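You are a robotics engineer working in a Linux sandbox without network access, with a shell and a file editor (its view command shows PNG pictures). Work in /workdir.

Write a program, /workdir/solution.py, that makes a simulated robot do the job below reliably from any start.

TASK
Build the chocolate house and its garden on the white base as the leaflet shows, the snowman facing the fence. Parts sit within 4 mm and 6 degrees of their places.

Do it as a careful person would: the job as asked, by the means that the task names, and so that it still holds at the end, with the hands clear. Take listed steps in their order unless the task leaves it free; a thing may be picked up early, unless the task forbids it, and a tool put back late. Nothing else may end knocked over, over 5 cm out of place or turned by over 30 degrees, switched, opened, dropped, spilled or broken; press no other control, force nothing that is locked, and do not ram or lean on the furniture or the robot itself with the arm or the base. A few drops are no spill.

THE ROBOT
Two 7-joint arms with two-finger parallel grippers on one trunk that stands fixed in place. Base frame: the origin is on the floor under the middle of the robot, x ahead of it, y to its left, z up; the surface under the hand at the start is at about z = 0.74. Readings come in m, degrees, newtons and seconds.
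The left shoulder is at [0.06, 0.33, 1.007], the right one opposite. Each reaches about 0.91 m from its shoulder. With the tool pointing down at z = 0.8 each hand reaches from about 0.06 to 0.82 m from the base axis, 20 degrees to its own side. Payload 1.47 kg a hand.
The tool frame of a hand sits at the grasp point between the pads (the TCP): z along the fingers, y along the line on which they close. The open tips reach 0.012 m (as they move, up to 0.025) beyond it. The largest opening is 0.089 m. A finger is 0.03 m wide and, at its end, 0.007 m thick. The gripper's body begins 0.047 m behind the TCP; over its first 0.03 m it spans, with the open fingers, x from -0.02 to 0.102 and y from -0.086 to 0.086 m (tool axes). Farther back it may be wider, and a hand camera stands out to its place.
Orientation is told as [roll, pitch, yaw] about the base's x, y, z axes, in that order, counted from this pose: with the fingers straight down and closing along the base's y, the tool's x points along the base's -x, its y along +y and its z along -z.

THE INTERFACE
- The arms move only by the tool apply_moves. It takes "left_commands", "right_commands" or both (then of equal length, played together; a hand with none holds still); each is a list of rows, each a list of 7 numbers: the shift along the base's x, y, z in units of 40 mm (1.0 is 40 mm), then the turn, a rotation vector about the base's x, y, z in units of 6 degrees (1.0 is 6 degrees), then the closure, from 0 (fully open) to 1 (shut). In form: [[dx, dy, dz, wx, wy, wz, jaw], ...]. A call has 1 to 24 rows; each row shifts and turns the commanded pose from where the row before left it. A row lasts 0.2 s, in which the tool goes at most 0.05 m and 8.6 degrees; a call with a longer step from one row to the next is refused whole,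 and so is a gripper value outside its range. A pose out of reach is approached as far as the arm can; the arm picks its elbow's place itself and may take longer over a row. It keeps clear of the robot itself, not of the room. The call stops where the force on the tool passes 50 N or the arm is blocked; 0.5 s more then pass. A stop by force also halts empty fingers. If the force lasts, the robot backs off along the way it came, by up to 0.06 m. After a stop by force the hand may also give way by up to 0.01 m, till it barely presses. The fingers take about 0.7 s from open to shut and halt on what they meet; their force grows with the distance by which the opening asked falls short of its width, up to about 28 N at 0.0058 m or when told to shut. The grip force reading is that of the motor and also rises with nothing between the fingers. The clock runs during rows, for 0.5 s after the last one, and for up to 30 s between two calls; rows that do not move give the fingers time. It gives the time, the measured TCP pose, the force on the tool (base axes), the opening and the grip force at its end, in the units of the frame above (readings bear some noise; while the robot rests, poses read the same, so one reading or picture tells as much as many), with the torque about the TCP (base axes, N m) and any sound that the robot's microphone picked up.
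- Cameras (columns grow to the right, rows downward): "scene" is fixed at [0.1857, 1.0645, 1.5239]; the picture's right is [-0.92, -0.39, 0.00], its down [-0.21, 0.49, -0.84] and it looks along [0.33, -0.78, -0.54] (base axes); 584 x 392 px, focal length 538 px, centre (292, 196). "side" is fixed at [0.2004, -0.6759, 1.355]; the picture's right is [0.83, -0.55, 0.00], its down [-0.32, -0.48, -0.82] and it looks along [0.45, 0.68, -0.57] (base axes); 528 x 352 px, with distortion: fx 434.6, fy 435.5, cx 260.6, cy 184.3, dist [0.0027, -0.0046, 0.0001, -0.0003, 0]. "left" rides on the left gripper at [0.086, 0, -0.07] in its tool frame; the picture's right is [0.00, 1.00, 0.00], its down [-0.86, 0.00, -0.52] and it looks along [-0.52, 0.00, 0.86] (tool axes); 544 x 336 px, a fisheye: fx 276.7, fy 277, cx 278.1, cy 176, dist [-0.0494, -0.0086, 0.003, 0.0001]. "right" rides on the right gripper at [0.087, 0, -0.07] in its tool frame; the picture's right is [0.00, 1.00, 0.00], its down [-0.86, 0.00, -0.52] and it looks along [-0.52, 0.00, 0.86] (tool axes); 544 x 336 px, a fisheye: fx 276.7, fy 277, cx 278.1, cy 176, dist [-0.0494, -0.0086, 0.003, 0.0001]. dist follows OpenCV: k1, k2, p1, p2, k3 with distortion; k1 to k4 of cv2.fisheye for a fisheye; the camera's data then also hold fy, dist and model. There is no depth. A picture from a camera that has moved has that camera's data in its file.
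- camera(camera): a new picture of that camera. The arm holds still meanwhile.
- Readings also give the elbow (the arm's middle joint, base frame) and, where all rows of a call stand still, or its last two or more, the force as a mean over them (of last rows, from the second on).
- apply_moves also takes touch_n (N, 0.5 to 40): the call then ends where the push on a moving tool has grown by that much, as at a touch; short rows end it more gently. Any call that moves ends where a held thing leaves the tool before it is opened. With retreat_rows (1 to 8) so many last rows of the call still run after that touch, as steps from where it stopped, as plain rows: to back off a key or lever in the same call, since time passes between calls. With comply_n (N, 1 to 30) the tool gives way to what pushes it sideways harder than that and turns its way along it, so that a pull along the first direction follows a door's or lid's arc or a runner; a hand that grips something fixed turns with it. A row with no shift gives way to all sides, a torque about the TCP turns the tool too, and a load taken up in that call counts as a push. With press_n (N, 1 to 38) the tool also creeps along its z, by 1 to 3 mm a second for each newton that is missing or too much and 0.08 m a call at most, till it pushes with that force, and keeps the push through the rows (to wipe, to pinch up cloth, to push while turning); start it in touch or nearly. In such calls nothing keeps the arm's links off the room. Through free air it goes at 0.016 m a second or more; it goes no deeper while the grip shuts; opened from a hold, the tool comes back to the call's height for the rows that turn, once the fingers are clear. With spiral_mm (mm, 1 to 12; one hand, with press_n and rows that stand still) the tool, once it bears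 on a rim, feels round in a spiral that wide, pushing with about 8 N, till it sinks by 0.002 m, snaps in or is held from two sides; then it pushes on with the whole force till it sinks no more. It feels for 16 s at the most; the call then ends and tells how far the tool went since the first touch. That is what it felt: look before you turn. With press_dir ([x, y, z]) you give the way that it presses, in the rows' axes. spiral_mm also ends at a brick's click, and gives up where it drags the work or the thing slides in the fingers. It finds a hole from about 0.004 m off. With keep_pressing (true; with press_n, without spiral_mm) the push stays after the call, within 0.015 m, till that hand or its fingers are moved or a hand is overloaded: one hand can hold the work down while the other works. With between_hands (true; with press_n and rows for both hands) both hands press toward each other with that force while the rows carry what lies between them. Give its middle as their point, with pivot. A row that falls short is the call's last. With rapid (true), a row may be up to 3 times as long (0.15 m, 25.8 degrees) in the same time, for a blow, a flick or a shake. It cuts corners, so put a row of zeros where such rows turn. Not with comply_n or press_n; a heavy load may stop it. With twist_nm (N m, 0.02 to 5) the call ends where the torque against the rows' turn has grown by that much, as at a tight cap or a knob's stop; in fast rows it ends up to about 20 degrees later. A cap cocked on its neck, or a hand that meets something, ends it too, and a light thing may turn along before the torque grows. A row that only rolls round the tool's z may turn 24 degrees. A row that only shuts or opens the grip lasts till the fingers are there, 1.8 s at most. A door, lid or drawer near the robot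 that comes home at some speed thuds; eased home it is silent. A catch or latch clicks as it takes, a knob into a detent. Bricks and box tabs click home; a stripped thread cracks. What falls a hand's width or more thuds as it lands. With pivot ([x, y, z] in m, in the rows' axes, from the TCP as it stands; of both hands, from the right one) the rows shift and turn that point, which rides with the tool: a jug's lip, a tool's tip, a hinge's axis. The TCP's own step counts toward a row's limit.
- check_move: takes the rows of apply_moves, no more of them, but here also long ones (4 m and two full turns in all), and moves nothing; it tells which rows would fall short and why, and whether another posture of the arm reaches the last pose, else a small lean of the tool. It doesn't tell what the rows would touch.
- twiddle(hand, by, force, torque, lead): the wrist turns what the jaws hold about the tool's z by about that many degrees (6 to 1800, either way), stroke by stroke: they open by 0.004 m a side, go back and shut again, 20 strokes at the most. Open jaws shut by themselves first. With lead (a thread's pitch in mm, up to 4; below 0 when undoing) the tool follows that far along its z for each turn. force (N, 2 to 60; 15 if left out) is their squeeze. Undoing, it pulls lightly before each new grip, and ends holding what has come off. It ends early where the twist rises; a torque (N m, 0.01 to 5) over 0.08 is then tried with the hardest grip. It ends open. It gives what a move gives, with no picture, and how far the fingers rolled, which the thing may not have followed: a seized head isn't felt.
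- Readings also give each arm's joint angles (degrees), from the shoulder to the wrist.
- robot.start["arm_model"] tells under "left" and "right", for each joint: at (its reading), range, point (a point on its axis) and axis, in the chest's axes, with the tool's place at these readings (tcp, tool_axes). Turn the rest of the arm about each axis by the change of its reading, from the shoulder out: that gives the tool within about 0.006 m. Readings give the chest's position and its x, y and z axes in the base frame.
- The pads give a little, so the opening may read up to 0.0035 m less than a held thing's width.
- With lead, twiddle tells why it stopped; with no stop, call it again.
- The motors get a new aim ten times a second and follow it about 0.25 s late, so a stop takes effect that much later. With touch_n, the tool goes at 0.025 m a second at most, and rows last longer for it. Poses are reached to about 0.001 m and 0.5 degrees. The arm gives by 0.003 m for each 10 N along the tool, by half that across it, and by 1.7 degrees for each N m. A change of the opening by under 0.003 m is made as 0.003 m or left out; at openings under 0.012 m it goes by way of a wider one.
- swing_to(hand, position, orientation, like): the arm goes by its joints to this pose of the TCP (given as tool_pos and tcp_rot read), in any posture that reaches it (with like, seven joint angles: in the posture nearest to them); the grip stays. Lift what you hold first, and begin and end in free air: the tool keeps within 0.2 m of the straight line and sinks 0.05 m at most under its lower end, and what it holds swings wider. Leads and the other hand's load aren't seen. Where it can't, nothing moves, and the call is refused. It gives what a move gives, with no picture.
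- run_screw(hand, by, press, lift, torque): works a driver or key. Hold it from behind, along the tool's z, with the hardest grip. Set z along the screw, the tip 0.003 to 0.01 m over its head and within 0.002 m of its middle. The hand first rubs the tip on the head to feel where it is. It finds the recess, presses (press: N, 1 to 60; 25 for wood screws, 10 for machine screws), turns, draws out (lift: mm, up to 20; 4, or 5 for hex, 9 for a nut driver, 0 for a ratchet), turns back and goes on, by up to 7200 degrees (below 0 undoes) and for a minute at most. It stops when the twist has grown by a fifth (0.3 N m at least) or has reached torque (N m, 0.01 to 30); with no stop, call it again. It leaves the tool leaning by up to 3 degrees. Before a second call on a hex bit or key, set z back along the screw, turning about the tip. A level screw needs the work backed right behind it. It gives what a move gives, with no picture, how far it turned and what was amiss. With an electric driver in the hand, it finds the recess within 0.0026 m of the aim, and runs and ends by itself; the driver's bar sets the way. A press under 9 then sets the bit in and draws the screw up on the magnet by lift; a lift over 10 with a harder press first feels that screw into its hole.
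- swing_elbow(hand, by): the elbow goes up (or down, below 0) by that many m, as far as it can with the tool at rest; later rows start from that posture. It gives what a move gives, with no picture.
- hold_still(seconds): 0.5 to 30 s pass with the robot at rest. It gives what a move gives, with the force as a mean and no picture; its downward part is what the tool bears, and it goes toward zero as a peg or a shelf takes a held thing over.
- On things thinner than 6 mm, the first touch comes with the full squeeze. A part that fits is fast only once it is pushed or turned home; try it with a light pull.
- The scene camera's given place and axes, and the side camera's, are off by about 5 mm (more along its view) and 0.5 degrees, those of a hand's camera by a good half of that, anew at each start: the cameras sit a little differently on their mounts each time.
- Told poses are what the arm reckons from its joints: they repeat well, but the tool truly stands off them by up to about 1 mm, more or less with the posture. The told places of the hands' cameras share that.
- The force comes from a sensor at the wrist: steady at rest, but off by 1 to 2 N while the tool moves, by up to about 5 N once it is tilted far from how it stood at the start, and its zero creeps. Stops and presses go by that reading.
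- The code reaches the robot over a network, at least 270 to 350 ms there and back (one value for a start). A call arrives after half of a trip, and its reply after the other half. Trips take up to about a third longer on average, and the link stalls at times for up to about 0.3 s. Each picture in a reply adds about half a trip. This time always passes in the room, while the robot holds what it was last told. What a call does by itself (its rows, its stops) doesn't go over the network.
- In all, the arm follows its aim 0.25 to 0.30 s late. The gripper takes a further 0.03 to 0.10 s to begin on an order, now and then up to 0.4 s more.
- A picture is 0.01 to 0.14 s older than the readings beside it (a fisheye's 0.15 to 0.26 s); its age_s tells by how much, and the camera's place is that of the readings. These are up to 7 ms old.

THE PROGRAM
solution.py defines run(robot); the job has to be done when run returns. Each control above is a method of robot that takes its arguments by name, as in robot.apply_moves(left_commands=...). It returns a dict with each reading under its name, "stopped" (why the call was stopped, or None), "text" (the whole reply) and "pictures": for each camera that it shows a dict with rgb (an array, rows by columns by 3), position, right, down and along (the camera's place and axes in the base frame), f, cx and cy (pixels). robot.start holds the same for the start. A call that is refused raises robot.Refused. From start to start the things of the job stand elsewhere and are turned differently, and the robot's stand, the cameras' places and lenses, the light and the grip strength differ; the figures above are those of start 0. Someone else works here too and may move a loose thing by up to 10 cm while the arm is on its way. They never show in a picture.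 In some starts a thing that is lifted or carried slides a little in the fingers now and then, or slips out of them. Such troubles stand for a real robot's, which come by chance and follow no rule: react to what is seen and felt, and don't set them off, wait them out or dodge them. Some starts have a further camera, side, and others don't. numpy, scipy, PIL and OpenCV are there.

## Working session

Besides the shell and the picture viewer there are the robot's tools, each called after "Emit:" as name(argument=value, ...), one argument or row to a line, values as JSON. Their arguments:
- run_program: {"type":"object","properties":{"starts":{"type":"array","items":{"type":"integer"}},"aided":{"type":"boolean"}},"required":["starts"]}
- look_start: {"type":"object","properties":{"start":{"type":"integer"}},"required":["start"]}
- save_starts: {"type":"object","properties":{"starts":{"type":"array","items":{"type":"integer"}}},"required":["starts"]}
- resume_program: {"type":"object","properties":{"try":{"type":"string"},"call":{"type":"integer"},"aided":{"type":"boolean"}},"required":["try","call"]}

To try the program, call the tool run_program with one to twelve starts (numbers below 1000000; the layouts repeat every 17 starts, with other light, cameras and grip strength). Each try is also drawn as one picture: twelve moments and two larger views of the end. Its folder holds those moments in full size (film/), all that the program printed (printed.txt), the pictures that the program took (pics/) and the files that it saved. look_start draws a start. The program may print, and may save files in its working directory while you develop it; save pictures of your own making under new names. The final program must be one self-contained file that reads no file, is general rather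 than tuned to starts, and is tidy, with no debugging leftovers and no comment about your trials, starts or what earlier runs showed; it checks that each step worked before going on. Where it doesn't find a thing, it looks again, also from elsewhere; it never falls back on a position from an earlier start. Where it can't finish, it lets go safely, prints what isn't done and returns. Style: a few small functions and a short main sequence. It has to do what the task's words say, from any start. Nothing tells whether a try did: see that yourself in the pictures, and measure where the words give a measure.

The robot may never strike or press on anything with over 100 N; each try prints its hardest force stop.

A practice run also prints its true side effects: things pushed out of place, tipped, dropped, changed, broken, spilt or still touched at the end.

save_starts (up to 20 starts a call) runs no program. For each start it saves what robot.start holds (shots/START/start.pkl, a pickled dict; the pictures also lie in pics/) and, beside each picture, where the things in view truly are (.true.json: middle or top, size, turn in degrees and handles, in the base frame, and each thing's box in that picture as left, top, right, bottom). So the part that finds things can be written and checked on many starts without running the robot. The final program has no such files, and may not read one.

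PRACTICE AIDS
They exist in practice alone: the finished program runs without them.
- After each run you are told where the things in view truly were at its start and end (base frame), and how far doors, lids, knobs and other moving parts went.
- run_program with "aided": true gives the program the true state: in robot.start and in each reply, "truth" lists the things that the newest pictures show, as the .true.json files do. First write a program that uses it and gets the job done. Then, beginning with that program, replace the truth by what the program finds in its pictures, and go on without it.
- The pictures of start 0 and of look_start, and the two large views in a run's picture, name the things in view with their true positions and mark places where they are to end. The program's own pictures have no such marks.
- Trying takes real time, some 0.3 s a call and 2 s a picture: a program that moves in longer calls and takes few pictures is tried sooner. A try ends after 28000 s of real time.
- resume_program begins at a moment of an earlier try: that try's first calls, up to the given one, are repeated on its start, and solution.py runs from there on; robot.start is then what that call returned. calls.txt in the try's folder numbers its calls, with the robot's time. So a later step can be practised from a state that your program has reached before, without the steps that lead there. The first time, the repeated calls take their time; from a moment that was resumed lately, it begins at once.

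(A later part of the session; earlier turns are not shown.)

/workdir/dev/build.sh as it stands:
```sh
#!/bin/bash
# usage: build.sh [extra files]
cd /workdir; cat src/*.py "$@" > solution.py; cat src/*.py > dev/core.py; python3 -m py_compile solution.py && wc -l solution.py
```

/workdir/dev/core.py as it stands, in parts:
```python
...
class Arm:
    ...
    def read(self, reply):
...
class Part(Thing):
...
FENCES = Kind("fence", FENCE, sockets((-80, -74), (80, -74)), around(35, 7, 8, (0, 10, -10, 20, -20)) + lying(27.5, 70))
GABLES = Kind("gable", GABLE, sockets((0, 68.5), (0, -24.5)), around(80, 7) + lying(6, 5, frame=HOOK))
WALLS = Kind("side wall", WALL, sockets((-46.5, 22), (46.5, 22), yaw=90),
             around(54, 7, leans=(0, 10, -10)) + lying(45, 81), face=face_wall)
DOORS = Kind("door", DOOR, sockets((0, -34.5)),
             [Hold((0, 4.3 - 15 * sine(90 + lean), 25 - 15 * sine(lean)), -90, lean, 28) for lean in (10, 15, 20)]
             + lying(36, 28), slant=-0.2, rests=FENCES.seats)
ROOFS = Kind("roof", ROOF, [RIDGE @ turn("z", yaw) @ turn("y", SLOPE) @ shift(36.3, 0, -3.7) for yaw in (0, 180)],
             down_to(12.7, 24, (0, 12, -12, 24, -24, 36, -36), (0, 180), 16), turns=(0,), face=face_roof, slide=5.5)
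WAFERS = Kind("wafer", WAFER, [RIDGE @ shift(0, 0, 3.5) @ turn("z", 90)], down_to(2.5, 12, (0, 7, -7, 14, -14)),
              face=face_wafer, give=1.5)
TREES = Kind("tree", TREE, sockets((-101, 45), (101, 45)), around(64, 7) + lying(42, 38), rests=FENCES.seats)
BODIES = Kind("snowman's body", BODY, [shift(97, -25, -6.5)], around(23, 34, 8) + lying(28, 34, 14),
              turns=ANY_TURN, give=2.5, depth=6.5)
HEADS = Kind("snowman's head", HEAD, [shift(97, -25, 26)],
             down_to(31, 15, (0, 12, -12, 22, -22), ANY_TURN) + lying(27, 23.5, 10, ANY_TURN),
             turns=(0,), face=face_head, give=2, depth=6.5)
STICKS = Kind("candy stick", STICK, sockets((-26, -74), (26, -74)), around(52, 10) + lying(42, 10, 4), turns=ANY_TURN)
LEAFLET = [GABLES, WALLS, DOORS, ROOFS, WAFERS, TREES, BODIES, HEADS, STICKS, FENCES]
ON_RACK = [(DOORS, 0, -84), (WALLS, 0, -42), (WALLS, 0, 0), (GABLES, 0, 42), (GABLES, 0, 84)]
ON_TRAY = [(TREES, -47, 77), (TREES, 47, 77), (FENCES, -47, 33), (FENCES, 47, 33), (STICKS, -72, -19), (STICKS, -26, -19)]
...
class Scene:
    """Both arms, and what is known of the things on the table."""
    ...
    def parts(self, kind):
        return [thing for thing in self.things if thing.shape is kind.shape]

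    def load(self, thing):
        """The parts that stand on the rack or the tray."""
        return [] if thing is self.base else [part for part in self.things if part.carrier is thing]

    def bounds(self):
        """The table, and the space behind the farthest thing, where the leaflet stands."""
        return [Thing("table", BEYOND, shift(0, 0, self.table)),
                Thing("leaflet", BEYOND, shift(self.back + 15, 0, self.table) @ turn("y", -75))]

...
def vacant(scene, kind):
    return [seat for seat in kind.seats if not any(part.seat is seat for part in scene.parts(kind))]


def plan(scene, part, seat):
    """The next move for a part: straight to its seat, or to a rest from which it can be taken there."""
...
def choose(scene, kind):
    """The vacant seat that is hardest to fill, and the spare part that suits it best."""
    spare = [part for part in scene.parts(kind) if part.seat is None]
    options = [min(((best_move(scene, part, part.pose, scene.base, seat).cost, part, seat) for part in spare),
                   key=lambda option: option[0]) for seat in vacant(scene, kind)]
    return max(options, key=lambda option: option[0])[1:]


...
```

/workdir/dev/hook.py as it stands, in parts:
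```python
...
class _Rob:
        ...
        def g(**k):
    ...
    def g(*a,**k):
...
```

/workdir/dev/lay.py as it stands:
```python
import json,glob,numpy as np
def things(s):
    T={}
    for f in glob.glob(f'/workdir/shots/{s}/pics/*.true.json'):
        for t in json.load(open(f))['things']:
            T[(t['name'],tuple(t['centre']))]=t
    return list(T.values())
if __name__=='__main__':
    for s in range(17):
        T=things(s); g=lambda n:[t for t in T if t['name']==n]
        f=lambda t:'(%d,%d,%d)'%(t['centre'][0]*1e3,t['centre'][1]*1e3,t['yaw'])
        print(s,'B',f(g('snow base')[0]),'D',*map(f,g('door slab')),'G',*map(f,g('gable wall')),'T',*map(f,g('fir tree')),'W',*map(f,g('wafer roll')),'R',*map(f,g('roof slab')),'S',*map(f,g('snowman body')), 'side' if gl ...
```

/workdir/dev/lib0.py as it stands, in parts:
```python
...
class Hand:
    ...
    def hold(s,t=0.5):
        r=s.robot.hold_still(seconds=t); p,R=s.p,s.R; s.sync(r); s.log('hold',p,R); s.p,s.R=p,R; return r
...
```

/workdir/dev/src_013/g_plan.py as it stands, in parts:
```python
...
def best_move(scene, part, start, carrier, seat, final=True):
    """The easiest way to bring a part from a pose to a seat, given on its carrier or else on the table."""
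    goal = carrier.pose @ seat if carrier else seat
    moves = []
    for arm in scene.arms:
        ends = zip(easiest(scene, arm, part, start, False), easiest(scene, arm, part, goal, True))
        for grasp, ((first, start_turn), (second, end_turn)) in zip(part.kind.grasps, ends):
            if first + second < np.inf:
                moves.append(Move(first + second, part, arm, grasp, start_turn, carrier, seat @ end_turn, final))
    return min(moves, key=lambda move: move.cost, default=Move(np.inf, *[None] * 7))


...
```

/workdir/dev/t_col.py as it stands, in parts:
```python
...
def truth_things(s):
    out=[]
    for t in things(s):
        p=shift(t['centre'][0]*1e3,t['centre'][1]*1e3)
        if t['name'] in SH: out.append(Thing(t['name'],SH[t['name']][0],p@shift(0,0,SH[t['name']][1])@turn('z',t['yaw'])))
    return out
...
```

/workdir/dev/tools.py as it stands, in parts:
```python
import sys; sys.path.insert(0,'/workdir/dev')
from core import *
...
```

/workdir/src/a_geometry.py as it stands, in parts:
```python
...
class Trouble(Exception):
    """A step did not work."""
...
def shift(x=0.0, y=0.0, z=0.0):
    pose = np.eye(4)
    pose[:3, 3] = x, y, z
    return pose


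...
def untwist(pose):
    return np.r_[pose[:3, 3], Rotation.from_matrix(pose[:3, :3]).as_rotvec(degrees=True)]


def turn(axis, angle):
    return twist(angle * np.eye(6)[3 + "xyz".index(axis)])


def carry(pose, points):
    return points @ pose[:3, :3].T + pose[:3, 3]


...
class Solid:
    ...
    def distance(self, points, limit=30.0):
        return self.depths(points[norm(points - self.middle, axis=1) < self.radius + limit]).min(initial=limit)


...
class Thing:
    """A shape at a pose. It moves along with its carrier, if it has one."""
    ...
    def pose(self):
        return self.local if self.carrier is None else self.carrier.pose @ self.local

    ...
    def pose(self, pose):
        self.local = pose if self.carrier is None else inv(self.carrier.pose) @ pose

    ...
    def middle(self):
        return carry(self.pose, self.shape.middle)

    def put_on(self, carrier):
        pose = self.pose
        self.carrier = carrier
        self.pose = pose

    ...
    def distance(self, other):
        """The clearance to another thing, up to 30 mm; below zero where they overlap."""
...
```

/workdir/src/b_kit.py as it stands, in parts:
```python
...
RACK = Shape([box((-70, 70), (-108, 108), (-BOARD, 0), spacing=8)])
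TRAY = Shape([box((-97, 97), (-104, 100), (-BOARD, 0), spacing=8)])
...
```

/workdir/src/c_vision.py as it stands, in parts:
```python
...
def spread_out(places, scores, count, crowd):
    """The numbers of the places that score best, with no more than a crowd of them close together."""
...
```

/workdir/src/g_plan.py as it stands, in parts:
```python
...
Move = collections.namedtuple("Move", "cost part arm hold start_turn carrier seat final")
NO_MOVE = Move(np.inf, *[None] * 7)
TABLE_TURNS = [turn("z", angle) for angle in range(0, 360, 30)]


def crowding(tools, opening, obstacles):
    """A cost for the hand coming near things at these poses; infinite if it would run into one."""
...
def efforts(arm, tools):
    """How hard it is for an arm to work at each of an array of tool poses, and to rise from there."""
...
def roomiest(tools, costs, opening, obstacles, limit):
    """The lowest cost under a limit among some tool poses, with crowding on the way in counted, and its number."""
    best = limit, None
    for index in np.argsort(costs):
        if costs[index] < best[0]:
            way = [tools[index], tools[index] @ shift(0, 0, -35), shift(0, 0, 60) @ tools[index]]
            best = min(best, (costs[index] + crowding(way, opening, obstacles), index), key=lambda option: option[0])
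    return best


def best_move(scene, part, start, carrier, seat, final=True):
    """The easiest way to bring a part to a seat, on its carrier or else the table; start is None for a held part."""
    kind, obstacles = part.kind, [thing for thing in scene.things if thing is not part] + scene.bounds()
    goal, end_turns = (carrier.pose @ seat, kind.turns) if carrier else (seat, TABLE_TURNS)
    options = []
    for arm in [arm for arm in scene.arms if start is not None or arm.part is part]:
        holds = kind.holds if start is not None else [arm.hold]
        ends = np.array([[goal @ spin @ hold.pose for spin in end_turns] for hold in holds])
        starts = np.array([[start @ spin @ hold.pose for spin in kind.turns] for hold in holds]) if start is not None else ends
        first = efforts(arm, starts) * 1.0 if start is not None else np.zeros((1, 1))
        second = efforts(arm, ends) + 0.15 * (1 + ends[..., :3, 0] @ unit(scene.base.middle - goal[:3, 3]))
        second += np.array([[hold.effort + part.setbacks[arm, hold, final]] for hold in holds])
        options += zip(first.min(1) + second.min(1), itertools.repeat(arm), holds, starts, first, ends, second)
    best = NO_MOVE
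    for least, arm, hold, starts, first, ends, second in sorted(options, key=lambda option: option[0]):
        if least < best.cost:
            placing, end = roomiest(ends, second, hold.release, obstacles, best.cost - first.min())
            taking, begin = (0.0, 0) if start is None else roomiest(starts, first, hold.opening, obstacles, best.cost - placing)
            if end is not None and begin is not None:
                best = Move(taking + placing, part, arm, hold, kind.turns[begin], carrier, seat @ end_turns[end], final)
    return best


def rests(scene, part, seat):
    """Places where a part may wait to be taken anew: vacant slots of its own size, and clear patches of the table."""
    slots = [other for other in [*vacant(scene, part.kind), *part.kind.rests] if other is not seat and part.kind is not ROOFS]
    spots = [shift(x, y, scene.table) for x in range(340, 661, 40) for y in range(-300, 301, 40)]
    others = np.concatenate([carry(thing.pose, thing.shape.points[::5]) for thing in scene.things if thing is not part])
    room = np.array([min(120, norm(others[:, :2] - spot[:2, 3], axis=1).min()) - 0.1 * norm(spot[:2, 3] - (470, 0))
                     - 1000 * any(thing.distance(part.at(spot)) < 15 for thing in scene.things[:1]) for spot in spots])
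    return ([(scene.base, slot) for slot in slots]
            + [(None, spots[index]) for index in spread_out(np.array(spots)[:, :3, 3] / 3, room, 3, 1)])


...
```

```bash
    _views.append(dict(png=cv2.imencode('.png',p['rgb'])[1],pic={k:x for k,x in p.items() if k!='rgb'},camera=v.camera.copy(),tool=v.hand.pose.copy(),width=self.width,side=self.side,truth=v.truth,call=v.call,t=_CLOCK[0]))
    return v
Arm.look=_look2
_fit=fit
def fit(thing,views,others,spans,traced=None,**k):
    things=traced or [thing]; p0=thing.pose; before=[_th(t) for t in things]; sh=_fit(thing,views,others,spans,traced,**k)
    LOG.append(dict(before=before,after=[_th(t) for t in things],views=[v.idx for v in views],others=[_th(t) for t in others if t not in things],spans=spans,frame=p0,share=sh))
    dbg('   fit#%d'%(len(LOG)-1),thing.name,len(things),'v',[v.idx for v in views],'share %.2f'%sh,untwist(inv(p0)@thing.pose))
    return sh
_TN={'gable':'gable wall','side wall':'side wall','door':'door slab','tree':'fir tree','fence':'fence panel','roof':'roof slab','candy stick':'candy stick',"snowman's body":'snowman body','wafer':'wafer roll','base':'snow base'}
def _tr(part,truth):
    ts=[t for t in truth or [] if t['name']==_TN.get(part.name)]
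    if not ts: return None
    t=min(ts,key=lambda t:norm(np.array(t['centre'])*1e3-part.middle))
    return '%s tilt %s dyaw %.1f'%(((np.array(t['centre'])*1e3-part.middle)@part.pose[:3,:3]).round(1),t['tilt'],(t['yaw']-bearing(part.pose[:3,0])+90)%180-90)
def _wrap(owner,name,after,before=None):
    f=owner[name] if isinstance(owner,dict) else getattr(owner,name)
    def g(*a,**k):
        t0=_time.process_time()
        if before: before(*a)
        try: r=f(*a,**k)
        except Trouble as e:
            if not getattr(e,'told',0): e.told=1; dbg('TROUBLE in',name,e); NOTES.append('<%d %s: %s>'%(_CLOCK[0],name,str(e).replace('is not where it was','lost')[4:]))
            raise
        if after: after(r,_time.process_time()-t0,*a)
        return r
    if isinstance(owner,dict): owner[name]=g
    else: setattr(owner,name,g)
def _state(sc):
    return dict(table=sc.table,back=sc.back,mounts=[(a.mount,a.told_mount,a.opening) for a in sc.arms],
      things=[(t.name,_KN[id(t.kind)] if isinstance(t,Part) else None,_SH[id(t.shape)],t.local if t.carrier in sc.things else t.pose,sc.things.index(t.carrier) if t.carrier in sc.things else None,t.upright,
               next((i for i,s in enumerate(t.kind.seats) if s is t.seat),None) if isinstance(t,Part) else None) for t in sc.things])
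def _restore(sc,st):
    G=globals(); sc.table,sc.back=st['table'],st['back']; sc.things=[]
    for a,(m,t,o) in zip(sc.arms,st['mounts']): a.mount,a.told_mount,a.opening=m,t,o
    for n,k,sh,loc,c,up,seat in st['things']:
        t=Part(G[k],loc) if k else Thing(n,G[sh],loc); t.upright=up; sc.things.append(t)
        if seat is not None: t.seat=t.kind.seats[seat]
    for t,row in zip(sc.things,st['things']): t.carrier=None if row[4] is None else sc.things[row[4]]
    sc.base=sc.things[0]
def _save(sc,label): STATES[_ROB[0].n]=(label,_state(sc))
_G=globals(); _tries=[0]
_wrap(_G,'build',lambda r,dt,sc,k:dbg('DONE',k.name),lambda sc,k:(_save(sc,k.name),dbg('BUILD',k.name,'after call',_ROB[0].n)))
_wrap(_G,'plan',lambda m,dt,sc,p,s:dbg('plan',p.name,m.arm.side,'cost %.2f hold %d'%(m.cost,p.kind.holds.index(m.hold)),'final' if m.final else 'rest '+('slot' if m.carrier else 'table'),'held' if m.arm.part else '','%.1fs'%dt))
_wrap(_G,'approach',lambda r,dt,sc,m:dbg('approach',r,'truth',_tr(m.part,_views[-1]['truth'])))
_wrap(_G,'pick',None)
_wrap(Arm,'grips',lambda r,dt,a,w:dbg('  grips',r,'%.1f mm %.1f N'%(a.width,a.squeeze)))
_wrap(_G,'check_hold',lambda r,dt,sc,a,v:dbg('  truth-held',_tr(a.part,v.truth),'w %.1f sq %.1f'%(a.width,a.squeeze)))
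_wrap(_G,'aim',lambda r,dt,sc,m,p:dbg('aimed',offset(m)))
def _low(r,dt,sc,m,f): _tries[0]+=1; dbg('lowered',r,offset(m),np.array(_ROB[0].last[m.arm.side+'_wrist_force']))
_wrap(_G,'lower',_low)
def _set(r,dt,sc,m): NOTES.append('%s%s%s%d'%('' if m.final else '*',m.part.name[-4:],m.arm.side[0].upper(),_tries[0])); dbg('set',offset(m))
_wrap(_G,'set_in',_set,lambda *a:_tries.__setitem__(0,0))
_wrap(_G,'place',lambda r,dt,sc,m:dbg('placed',offset(m),'truth',_tr(m.part,_views[-1]['truth'])))
_wrap(_G,'feel_height',lambda r,dt,*a:dbg('felt %.2f'%r))
_wrap(_G,'calibrate',lambda r,dt,a,b:dbg('calibrated',a.side,untwist(inv(a.told_mount)@a.mount),untwist(b.pose)))
_wrap(Scene,'find',lambda r,dt,sc,t,v,*a:dbg('found',t.name,untwist(t.pose),'upright' if t.upright else 'FALLEN','%.1fs'%dt,'truth',_tr(t,sum([x['truth'] or [] for x in _views[-3:]],[]))),lambda sc,t,v,*a:(dbg('find',t.name,'views',[x.idx for x in v]),LOG.append(dict(find=sc.things.index(t),state=_state(sc),views=[x.idx for x in v],share=0,after=[],before=[],others=[]))))
_wrap(Scene,'look_round',None,lambda sc,p:(dbg('look round',p),NOTES.append('o')))
_run=run
def run(robot):
    R=_ROB[0]=_Rob(robot)
    try: (globals().get('experiment') or _run)(R)
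    except Exception: print(_tb.format_exc()[-600:])
    print(' '.join(NOTES)); print('calls',R.n,'pics',R.npic,'sim %.0f real %.0f'%(_CLOCK[0],_time.time()-_t0))
    _pk.dump(dict(views=_views,fits=LOG,states=STATES),open('rec.pkl','wb'))
E
dev/build.sh dev/hook.py; sed -n 1,30p dev/t_col.py
```

```text
1452 solution.py
import sys; sys.path.insert(0,'dev')
from tools import *
from lay import things
SH={'snow base':(BASE,756),'gable wall':(GABLE,746),'side wall':(WALL,746),'door slab':(DOOR,746),'fir tree':(TREE,746),'fence panel':(FENCE,746),'roof slab':(ROOF,740),'candy stick':(STICK,746),'snowman body':(BODY,740)}
def truth_things(s):
    out=[]
    for t in things(s):
        p=shift(t['centre'][0]*1e3,t['centre'][1]*1e3)
        if t['name'] in SH: out.append(Thing(t['name'],SH[t['name']][0],p@shift(0,0,SH[t['name']][1])@turn('z',t['yaw'])))
    return out
def start_views(s):
    st=pickle.load(open(f'/workdir/shots/{s}/start.pkl','rb'))
    return [View(st['pictures'][k],told_camera(st['pictures'][k]),Thing('hand',hand_shape(89),toolof(st,k))) for k in ('left','right')]
def tone(c):
    l=np.log(np.maximum(c,0)+8); return np.stack([l.mean(-1),l[...,0]-l[...,1],l[...,2]-l[...,1]],-1)
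if __name__=='__main__':
  acc={}
  for s in range(17):
    T=truth_things(s)
    for v in start_views(s):
        g=np.stack(np.meshgrid(np.arange(300,800,10.),np.arange(-450,450,10.),[740.]),-1).reshape(-1,1,3); px=v.pixels(g); ok=v.shows(px[:,0])
        tb=tone(v.colours(px))[ok,0]; wood=np.median(tb,0); acc.setdefault('all',[]).append(np.r_[wood,np.percentile(tb[:,0]-wood[0],[25,75])])
        eye=v.camera[:3,3]
        for t in T:
            for so in t.shape.solids:
                w=np.random.dirichlet(np.ones(len(so.corners))*(.5 if len(so.corners)<20 else .05),60); P=carry(t.pose,w@so.corners); r=unit(P-eye); d=Thing('',Shape([so]),t.pose).entry(eye,r)
                px=v.pixels(P); ok=v.shows(px)&(P[:,2]>(758 if t.pose[2,3]==746 else 0))&(norm(px-v.centre,axis=1)<200)
                for o in T+[v.hand]: ok&=o.entry(eye,r)>d-.1
                if ok.sum()>15: acc.setdefault(t.name+so.colour,[]).append(np.median(tone(v.colours(px[ok][:,None]))[:,0],0)-wood)
  for k,a in acc.items(): print(k,len(a),np.median(a,0),np.percentile(a,3,0),np.percentile(a,97,0))
```

```bash
cd /workdir/dev; cat > t_plan.py <<'E'
import sys; sys.path.insert(0,'/workdir/dev')
from t_col import *
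KN={'gable wall':GABLES,'side wall':WALLS,'door slab':DOORS,'fir tree':TREES,'fence panel':FENCES,'roof slab':ROOFS,'candy stick':STICKS,'snowman body':BODIES}
HEADS_AT={0:(511,-330),1:(460,-364),2:(420,8),3:(720,-148),4:(761,-336),5:(592,-300),6:(732,-268),8:(464,-244),9:(784,-252),11:(792,-224),12:(564,-416),13:(800,-130),16:(412,-208)}
class Rob:
    def __init__(s,k): s.start=pickle.load(open(f'/workdir/shots/{k}/start.pkl','rb'))
def true_scene(s):
    sc=Scene(Rob(s)); T=truth_things(s); g=lambda n:[t for t in T if t.name==n]
    sc.base.pose=g('snow base')[0].pose
    rack=Thing('rack',RACK,g('door slab')[0].pose@shift(0,84,10)); tray=Thing('tray',TRAY,sorted(g('fir tree'),key=lambda t:-t.pose[1,3])[0].pose@shift(47,-77,10))
    sc.things=[sc.base,rack,tray]+[Part(k,shift(x,y,-10),b) for b,l in ((rack,ON_RACK),(tray,ON_TRAY)) for k,x,y in l]+[Part(WAFERS,shift(0,-77.3),tray)]
    sc.things+=[Part(KN[t.name],t.pose) for t in g('roof slab')+g('snowman body')]+[Part(HEADS,shift(*HEADS_AT.get(s,(750,-380)),740)@turn('z',s*77))]
    sc.back=max(carry(t.pose,t.shape.points)[:,0].max() for t in sc.things)
    return sc
def play(sc,part,seat,out):
    for _ in range(3):
        try: m=plan(sc,part,seat)
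        except Trouble as e: out.append('!!'+part.name[-4:]); part.carrier,part.local=sc.base,seat; break
        if m.cost>2.5: out.append('%s%s%s %.1f/h%d'%('' if m.final else '*',part.name[-4:],m.arm.side[0].upper(),m.cost,part.kind.holds.index(m.hold)))
        m.arm.part,m.arm.hold=part,m.hold; m2=plan(sc,part,seat); m.arm.part=None
        if m2.final!=m.final: out.append('(changed)')
        m=m2; part.carrier,part.local,part.upright=m.carrier,m.seat,True
        if m.final: break
    part.seat=seat
if __name__=='__main__':
  for s in map(int,sys.argv[1:]):
    sc=true_scene(s); out=[]; t0=time.time()
    for kind in LEAFLET:
        while vacant(sc,kind) and any(t.seat is None for t in sc.parts(kind)):
            play(sc,*choose(sc,kind),out)
    print(s,'|'.join(out),'%.0fs'%(time.time()-t0),flush=True)
E
export OMP_NUM_THREADS=1 OPENBLAS_NUM_THREADS=1; (timeout 550 python3 t_plan.py 0 1 2 3 4 5 6 7 8 > /tmp/p1.txt 2>&1 &) ; timeout 550 python3 t_plan.py 9 10 11 12 13 14 15 16 > /tmp/p2.txt 2>&1; sleep 20; cat /tmp/p1.txt /tmp/p2.txt
```

```text
/workdir/dev/core.py:1117: RuntimeWarning: invalid value encountered in scalar subtract
  taking, begin = (0.0, 0) if start is None else roomiest(starts, first, hold.opening, obstacles, best.cost - placing)
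0  10s
1 *roofR 5.7/h11|roofR 2.9/h8 11s
2  11s
3 !!roof 11s
4 *roofR 5.2/h11|roofL 2.9/h11 12s
5 *roofL 4.2/h1 11s
6 roofL 3.7/h11 9s
7  10s
8 roofL 2.7/h0 10s
9  10s
/workdir/dev/core.py:1117: RuntimeWarning: invalid value encountered in scalar subtract
  taking, begin = (0.0, 0) if start is None else roomiest(starts, first, hold.opening, obstacles, best.cost - placing)
10 doorL 2.7/h0 10s
11  10s
12  10s
13 *treeR 2.6/h2 12s
14  9s
15  10s
16  11s
```

```bash
cd /workdir; python3 - <<'E'
p='src/g_plan.py'; s=open(p).read()
a=s.index("            placing, end = roomiest"); b=s.index("    return best\n\n\ndef rests")
s=s[:a]+'''            placing, end = roomiest(ends, second, hold.release, obstacles, best.cost - first.min())
            if end is not None:
                taking, begin = (0, 0) if start is None else roomiest(starts, first, hold.opening, obstacles, best.cost - placing)
                if begin is not None:
                    best = Move(taking + placing, part, arm, hold, kind.turns[begin], carrier, seat @ end_turns[end], final)
'''+s[b:]
open(p,'w').write(s)
E
dev/build.sh dev/hook.py; cd dev; cat > t_p3.py <<'E'
from t_plan import *
sc=true_scene(3)
for kind in LEAFLET[:3]:
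    while vacant(sc,kind): play(sc,*choose(sc,kind),[])
print(untwist(sc.base.pose),sc.back)
for part in sc.parts(ROOFS):
    print('roof',untwist(part.pose)); obst=[t for t in sc.things if t is not part]+sc.bounds()
    for arm in sc.arms:
        for site in (part.pose,sc.base.pose@ROOFS.seats[0],sc.base.pose@ROOFS.seats[1]):
            T=np.array([site@h.pose for h in ROOFS.holds]); print(arm.side,efforts(arm,T),np.array([crowding([t],38,obst) for t in T]).round(1))
E
python3 t_p3.py
```

```text
1453 solution.py
[443. 152. 756.   0.   0.  -7.] 780.1081574175018
roof [744.  41. 740.   0.   0. 178.]
left [ inf 0.91  inf 0.52  inf  inf  inf  inf  inf 0.91  inf 0.52  inf  inf] [ 0.  0. inf  0. inf  0. inf inf inf inf inf  0. inf  0.]
left [0.3  1.08 0.14  inf 0.04  inf 0.    inf  inf  inf  inf  inf 1.4   inf] [0. 0. 0. 0. 0. 0. 0. 0. 0. 0. 0. 0. 0. 0.]
left [ inf  inf  inf  inf  inf  inf 0.81  inf  inf  inf  inf  inf 0.23  inf] [0. 0. 0. 0. 0. 0. 0. 0. 0. 0. 0. 0. 0. 0.]
right [ inf  inf  inf 0.98  inf 0.79  inf  inf  inf  inf  inf 0.97  inf 0.79] [ 0.  0. inf  0. inf  0. inf inf inf inf inf  0. inf  0.]
right [ inf  inf  inf  inf 1.57  inf 0.45  inf  inf  inf 1.58  inf 0.46  inf] [0. 0. 0. 0. 0. 0. 0. 0. 0. 0. 0. 0. 0. 0.]
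right [ inf  inf 0.84  inf 0.07  inf 0.    inf 0.84  inf 0.07  inf 0.    inf] [0. 0. 0. 0. 0. 0. 0. 0. 0. 0. 0. 0. 0. 0.]
roof [ 710.  197.  740.   -0.   -0. -167.]
left [0.17 0.07 1.83 1.34  inf  inf  inf 0.17 1.83 0.07  inf 1.34  inf  inf] [0.  0.  0.  0.  inf 0.  inf 0.3 inf 0.  inf 0.  inf 0. ]
left [0.3  1.08 0.14  inf 0.04  inf 0.    inf  inf  inf  inf  inf 1.4   inf] [0. 0. 0. 0. 0. 0. 0. 0. 0. 0. 0. 0. 0. 0.]
left [ inf  inf  inf  inf  inf  inf 0.81  inf  inf  inf  inf  inf 0.23  inf] [0. 0. 0. 0. 0. 0. 0. 0. 0. 0. 0. 0. 0. 0.]
right [ inf  inf  inf  inf  inf 2.05  inf  inf  inf  inf  inf  inf  inf 2.04] [0.  0.  0.  0.  inf 0.  inf 0.3 inf 0.  inf 0.  inf 0. ]
right [ inf  inf  inf  inf 1.57  inf 0.45  inf  inf  inf 1.58  inf 0.46  inf] [0. 0. 0. 0. 0. 0. 0. 0. 0. 0. 0. 0. 0. 0.]
right [ inf  inf 0.84  inf 0.07  inf 0.    inf 0.84  inf 0.07  inf 0.    inf] [0. 0. 0. 0. 0. 0. 0. 0. 0. 0. 0. 0. 0. 0.]
```

```bash
cd /workdir; python3 - <<'E'
def sub(path,a,b):
    s=open(path).read(); assert s.count(a)>=1,(path,a); open(path,'w').write(s.replace(a,b))
p='src/g_plan.py'
sub(p,'''TABLE_TURNS = [turn("z", angle) for angle in range(0, 360, 30)]\n''','')
sub(p,'''    goal, end_turns = (carrier.pose @ seat, kind.turns) if carrier else (seat, TABLE_TURNS)\n''','''    goal = carrier.pose @ seat if carrier else seat\n''')
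sub(p,'end_turns','kind.turns')
sub(p,'efforts(arm, starts) * 1.0','efforts(arm, starts)')
sub(p,'''    return ([(scene.base, slot) for slot in slots]
            + [(None, spots[index]) for index in spread_out(np.array(spots)[:, :3, 3] / 3, room, 3, 1)])''','''    return ([(scene.base, slot) for slot in slots]
            + [(None, spots[index] @ turn("z", yaw)) for index in spread_out(np.array(spots)[:, :3, 3] / 4, room, 3, 1)
               for yaw in range(0, 360 // len(part.kind.turns), 45)])''')
E
dev/build.sh dev/hook.py; cd dev; cat > t_lie.py <<'E'
from t_plan import *
rng=np.random.default_rng(1)
for s in map(int,sys.argv[1:]):
    sc=true_scene(s); out=[]; t0=time.time()
    for kind in LEAFLET:
        while vacant(sc,kind):
            part,seat=choose(sc,kind)
            if kind not in (ROOFS,WAFERS):
                part.put_on(None); r={BODIES:17.7,HEADS:12.3,STICKS:5}.get(kind,3.5); p0=part.pose
                while 1:
                    c=p0[:3,3]+rng.normal(size=3)*70; c[2]=740+r
                    part.pose=shift(*c)@turn('z',rng.uniform(0,360))@turn('x',90)@shift(0,0,-part.shape.middle[2])
                    if all(part.distance(t)>2 for t in sc.things if t is not part) and c[0]<sc.back-30 and c[0]>330: break
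                part.upright=False
            play(sc,part,seat,out)
    print(s,'|'.join(out),'%.0fs'%(time.time()-t0),flush=True)
E
export OMP_NUM_THREADS=1 OPENBLAS_NUM_THREADS=1; (timeout 550 python3 t_plan.py 1 3 4 5 6 > /tmp/p1.txt 2>&1 &) ; timeout 550 python3 t_lie.py 0 2 7 9 > /tmp/p2.txt 2>&1; cat /tmp/p1.txt /tmp/p2.txt
```

```text
1453 solution.py
1 *roofL 3.6/h11 16s
3 *roofL 4.1/h1 17s
4 *roofR 3.9/h11|roofL 2.9/h11 17s
5 *roofL 3.1/h9 18s
6 roofL 3.7/h11 10s
0 ableL 4.9/h5|ableL 6.1/h9|*wallL 6.9/h4|*wallL 7.6/h5|doorR 6.2/h6|!!tree|!!tree|bodyR 5.9/h7|!!head|tickL 9.6/h5|tickR 4.3/h8|enceR 5.5/h8|enceR 6.3/h8 46s
2 ableL 4.7/h6|ableL 5.5/h6|!!wall|*wallL 7.4/h6|doorL 6.3/h6|*treeR 6.2/h8|!!tree|bodyR 6.0/h7|!!head|tickL 5.3/h5|tickR 4.8/h5|!!ence|enceR 5.5/h7 41s
7 ableL 6.0/h9|ableL 4.7/h7|!!wall|*wallL 7.4/h3|!!door|*treeR 6.5/h8|!!tree|!!body|*headR 7.2/h152|!!tick|tickR 5.3/h5|*enceL 9.6/h8|enceR 6.5/h7 42s
9 ableL 6.0/h5|ableL 4.5/h7|*wallR 9.1/h5|*wallL 8.2/h3|doorL 7.8/h3|*treeL 7.0/h8|!!tree|!!body|!!head|tickR 5.2/h8|tickR 4.5/h7|!!ence|*enceR 9.2/h8 36s
```

```bash
cd /workdir; cat > dev/x5.py <<'E'


LEAFLET[:]=[GABLES,ROOFS,WAFERS,BODIES,HEADS]
_b=build
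def build(sc,k):
    if _CLOCK[0]>900: raise Trouble('out of time')
    _b(sc,k)
_p=plan
def plan(*a):
    if _CLOCK[0]>900: raise Trouble('out of time')
    return _p(*a)
E
dev/build.sh dev/hook.py dev/x5.py
```

```text
1464 solution.py
```

Emit:
run_program(
  starts=[0,3,4,9],
  aided=true,
)

```text
start 0: the program ran to its end; ended at 927 s after 407 calls; force stops 0; side effects: none; picture: runs/015_start0/film.png
truly, at the start (base frame, m): snow base middle [0.586, 0.114, 0.748], turned -95.0 degrees; gable wall middle [0.588, 0.344, 0.796], turned -91.0 degrees; gable wall middle [0.546, 0.345, 0.796], turned -91.0 degrees; side wall middle [0.504, 0.345, 0.776], turned -91.0 degrees; side wall middle [0.462, 0.346, 0.776], turned -91.0 degrees; door slab middle [0.42, 0.346, 0.774], turned -91.0 degrees; fir tree middle [0.686, -0.099, 0.79], turned -90.0 degrees; fir tree middle [0.687, -0.193, 0.79], turned -90.0 degrees; fence panel middle [0.642, -0.1, 0.766], turned -90.0 degrees; fence panel middle [0.643, -0.194, 0.766], turned -90.0 degrees; roof slab middle [0.767, -0.052, 0.755], turned 180.0 degrees; candy stick middle [0.59, -0.075, 0.776], turned -90.0 degrees; roof slab middle [0.763, 0.105, 0.755], turned -161.0 degrees; candy stick middle [0.59, -0.121, 0.776], turned -90.0 degrees; wafer roll middle [0.532, -0.147, 0.762], turned 0.0 degrees; snowman body middle [0.758, -0.299, 0.759], turned 118.0 degrees
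truly, at the end (base frame, m): snow base middle [0.586, 0.114, 0.748], turned -95.0 degrees; gable wall middle [0.562, 0.116, 0.796], turned 85.0 degrees; gable wall middle [0.654, 0.107, 0.796], turned 85.0 degrees; side wall middle [0.504, 0.345, 0.776], turned -91.0 degrees; side wall middle [0.462, 0.346, 0.776], turned -91.0 degrees; door slab middle [0.42, 0.346, 0.774], turned -91.0 degrees; fir tree middle [0.686, -0.099, 0.79], turned -90.0 degrees; fir tree middle [0.687, -0.193, 0.79], turned -90.0 degrees; fence panel middle [0.642, -0.1, 0.766], turned -90.0 degrees; fence panel middle [0.643, -0.194, 0.766], turned -90.0 degrees; roof slab middle [0.604, 0.076, 0.835], turned -95.0 degrees; candy stick middle [0.59, -0.075, 0.776], turned -90.0 degrees; roof slab middle [0.611, 0.147, 0.835], turned 85.0 degrees; candy stick middle [0.59, -0.121, 0.776], turned -90.0 degrees; wafer roll middle [0.608, 0.112, 0.854], turned -95.0 degrees; snowman body middle [0.758, -0.299, 0.759], turned 118.0 degrees
Stopped: out of time. Not in place: wafer, snowman's body, snowman's head
ableL1 ableL1 roofL1 roofR1 <425 pick: wafer wasn't caught> <459 pick: wafer wasn't caught> <492 pick: wafer wasn't caught> <546 lower: wafer lost> o <590 approach: wafer lost> o <647 pick: wafer wasn't caught> <677 pick: wafer wasn't caught> <685 approach: wafer lost> o <740 pick: wafer wasn't caught> <765 pick: wafer wasn't caught> <790 pick: wafer wasn't caught> <815 pick: wafer wasn't caught> <841 pick: wafer wasn't caught> <868 pick: wafer wasn't caught> <893 pick: wafer wasn't caught> <920 pick: wafer wasn't caught> <920 build: of time>
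calls 407 pics 91 sim 927 real 1484

start 3: the program ran to its end; ended at 909 s after 385 calls; force stops 0; side effects: none; picture: runs/015_start3/film.png
truly, at the start (base frame, m): snow base middle [0.443, 0.152, 0.748], turned -7.0 degrees; gable wall middle [0.753, 0.353, 0.796], turned -90.0 degrees; gable wall middle [0.711, 0.353, 0.796], turned -90.0 degrees; side wall middle [0.669, 0.353, 0.776], turned -90.0 degrees; side wall middle [0.627, 0.353, 0.776], turned -90.0 degrees; door slab middle [0.585, 0.354, 0.774], turned -90.0 degrees; fir tree middle [0.645, -0.114, 0.79], turned -107.0 degrees; fir tree middle [0.617, -0.203, 0.79], turned -107.0 degrees; fence panel middle [0.603, -0.1, 0.766], turned -107.0 degrees; fence panel middle [0.575, -0.19, 0.766], turned -107.0 degrees; roof slab middle [0.744, 0.041, 0.755], turned 178.0 degrees; candy stick middle [0.561, -0.061, 0.776], turned -107.0 degrees; roof slab middle [0.71, 0.197, 0.755], turned -167.0 degrees; candy stick middle [0.547, -0.105, 0.776], turned -107.0 degrees; wafer roll middle [0.483, -0.112, 0.762], turned -17.0 degrees; snowman body middle [0.492, -0.29, 0.759], turned -4.0 degrees
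truly, at the end (base frame, m): snow base middle [0.443, 0.152, 0.748], turned -7.0 degrees; gable wall middle [0.44, 0.127, 0.796], turned -7.0 degrees; gable wall middle [0.452, 0.22, 0.796], turned -7.0 degrees; side wall middle [0.668, 0.353, 0.776], turned -90.0 degrees; side wall middle [0.626, 0.353, 0.776], turned -90.0 degrees; door slab middle [0.584, 0.354, 0.774], turned -90.0 degrees; fir tree middle [0.645, -0.114, 0.79], turned -107.0 degrees; fir tree middle [0.617, -0.203, 0.79], turned -107.0 degrees; fence panel middle [0.603, -0.1, 0.766], turned -107.0 degrees; fence panel middle [0.575, -0.19, 0.766], turned -107.0 degrees; roof slab middle [0.481, 0.167, 0.835], turned -7.0 degrees; candy stick middle [0.561, -0.061, 0.776], turned -107.0 degrees; roof slab middle [0.41, 0.178, 0.835], turned 173.0 degrees; candy stick middle [0.547, -0.105, 0.776], turned -107.0 degrees; wafer roll middle [0.446, 0.174, 0.854], turned -7.0 degrees; snowman body middle [0.536, 0.115, 0.766], turned -175.0 degrees
Stopped: no hand can bring the snowman's head to its place. Not in place: snowman's head
ableL1 ableL1 *roofL1 roofR1 roofL1 aferL1 bodyR1 headR1 <648 approach: snowman's head lost> o o o o o o <886 plan: and can bring the snowman's head to its place>
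calls 385 pics 106 sim 909 real 1529

start 4: the program ran to its end; ended at 737 s after 315 calls; force stops 0; side effects: none; picture: runs/015_start4/film.png
truly, at the start (base frame, m): snow base middle [0.541, 0.009, 0.748], turned 154.0 degrees; gable wall middle [0.763, 0.268, 0.796], turned -83.0 degrees; gable wall middle [0.721, 0.263, 0.796], turned -83.0 degrees; side wall middle [0.68, 0.258, 0.776], turned -83.0 degrees; side wall middle [0.638, 0.253, 0.776], turned -83.0 degrees; door slab middle [0.596, 0.249, 0.774], turned -83.0 degrees; fir tree middle [0.615, -0.211, 0.79], turned -89.0 degrees; fir tree middle [0.616, -0.305, 0.79], turned -89.0 degrees; fence panel middle [0.571, -0.212, 0.766], turned -89.0 degrees; fence panel middle [0.572, -0.306, 0.766], turned -89.0 degrees; roof slab middle [0.767, -0.054, 0.755], turned -174.0 degrees; candy stick middle [0.519, -0.188, 0.776], turned -89.0 degrees; roof slab middle [0.759, 0.094, 0.755], turned -176.0 degrees; candy stick middle [0.519, -0.234, 0.776], turned -89.0 degrees; wafer roll middle [0.461, -0.261, 0.762], turned 1.0 degrees; snowman body middle [0.662, -0.442, 0.759], turned 44.0 degrees
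truly, at the end (base frame, m): snow base middle [0.541, 0.009, 0.748], turned 154.0 degrees; gable wall middle [0.552, 0.031, 0.796], turned 154.0 degrees; gable wall middle [0.51, -0.052, 0.796], turned 153.0 degrees; side wall middle [0.679, 0.258, 0.776], turned -83.0 degrees; side wall middle [0.638, 0.253, 0.776], turned -83.0 degrees; door slab middle [0.596, 0.249, 0.774], turned -83.0 degrees; fir tree middle [0.616, -0.211, 0.79], turned -89.0 degrees; fir tree middle [0.617, -0.305, 0.79], turned -89.0 degrees; fence panel middle [0.572, -0.212, 0.766], turned -89.0 degrees; fence panel middle [0.573, -0.306, 0.766], turned -89.0 degrees; roof slab middle [0.564, -0.026, 0.835], turned -26.0 degrees; candy stick middle [0.519, -0.188, 0.776], turned -89.0 degrees; roof slab middle [0.5, 0.007, 0.835], turned 154.0 degrees; candy stick middle [0.52, -0.234, 0.776], turned -89.0 degrees; wafer roll middle [0.462, -0.261, 0.762], turned 1.0 degrees; snowman body middle [0.662, -0.442, 0.759], turned 44.0 degrees
Stopped: no hand can bring the wafer to its place. Not in place: wafer, snowman's body, snowman's head
ableL1 ableL1 *roofR1 roofL1 roofL1 <497 pick: wafer wasn't caught> <527 pick: wafer wasn't caught> <557 pick: wafer wasn't caught> <586 pick: wafer wasn't caught> <619 pick: wafer wasn't caught> <655 check_hold: wafer lost> o <694 approach: wafer lost> o <722 plan: and can bring the wafer to its place>
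calls 315 pics 76 sim 737 real 1212

start 9: the program ran to its end; ended at 750 s after 345 calls; force stops 0; side effects: none; picture: runs/015_start9/film.png
truly, at the start (base frame, m): snow base middle [0.445, -0.016, 0.748], turned -161.0 degrees; gable wall middle [0.643, 0.276, 0.796], turned -88.0 degrees; gable wall middle [0.601, 0.275, 0.796], turned -88.0 degrees; side wall middle [0.559, 0.274, 0.776], turned -88.0 degrees; side wall middle [0.517, 0.272, 0.776], turned -88.0 degrees; door slab middle [0.475, 0.271, 0.774], turned -88.0 degrees; fir tree middle [0.649, -0.218, 0.79], turned -90.0 degrees; fir tree middle [0.649, -0.312, 0.79], turned -90.0 degrees; fence panel middle [0.605, -0.218, 0.766], turned -90.0 degrees; fence panel middle [0.605, -0.312, 0.766], turned -90.0 degrees; roof slab middle [0.683, -0.055, 0.755], turned -158.0 degrees; candy stick middle [0.553, -0.193, 0.776], turned -90.0 degrees; roof slab middle [0.694, 0.098, 0.755], turned 171.0 degrees; candy stick middle [0.553, -0.239, 0.776], turned -90.0 degrees; wafer roll middle [0.495, -0.265, 0.762], turned 0.0 degrees; snowman body middle [0.538, -0.439, 0.759], turned -147.0 degrees
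truly, at the end (base frame, m): snow base middle [0.445, -0.016, 0.748], turned -161.0 degrees; gable wall middle [0.437, 0.007, 0.796], turned -162.0 degrees; gable wall middle [0.466, -0.081, 0.796], turned -162.0 degrees; side wall middle [0.559, 0.274, 0.776], turned -88.0 degrees; side wall middle [0.517, 0.272, 0.776], turned -88.0 degrees; door slab middle [0.475, 0.271, 0.774], turned -88.0 degrees; fir tree middle [0.649, -0.218, 0.79], turned -90.0 degrees; fir tree middle [0.649, -0.312, 0.79], turned -90.0 degrees; fence panel middle [0.605, -0.218, 0.766], turned -90.0 degrees; fence panel middle [0.605, -0.312, 0.766], turned -90.0 degrees; roof slab middle [0.486, -0.025, 0.835], turned 19.0 degrees; candy stick middle [0.553, -0.193, 0.776], turned -90.0 degrees; roof slab middle [0.418, -0.049, 0.835], turned -161.0 degrees; candy stick middle [0.553, -0.239, 0.776], turned -90.0 degrees; wafer roll middle [0.461, -0.065, 0.854], turned 19.0 degrees; snowman body middle [0.345, -0.023, 0.766], turned 108.0 degrees
ableL1 ableL1 roofL1 roofR1 aferR1 bodyR1 headR1
calls 345 pics 93 sim 749 real 1251
```

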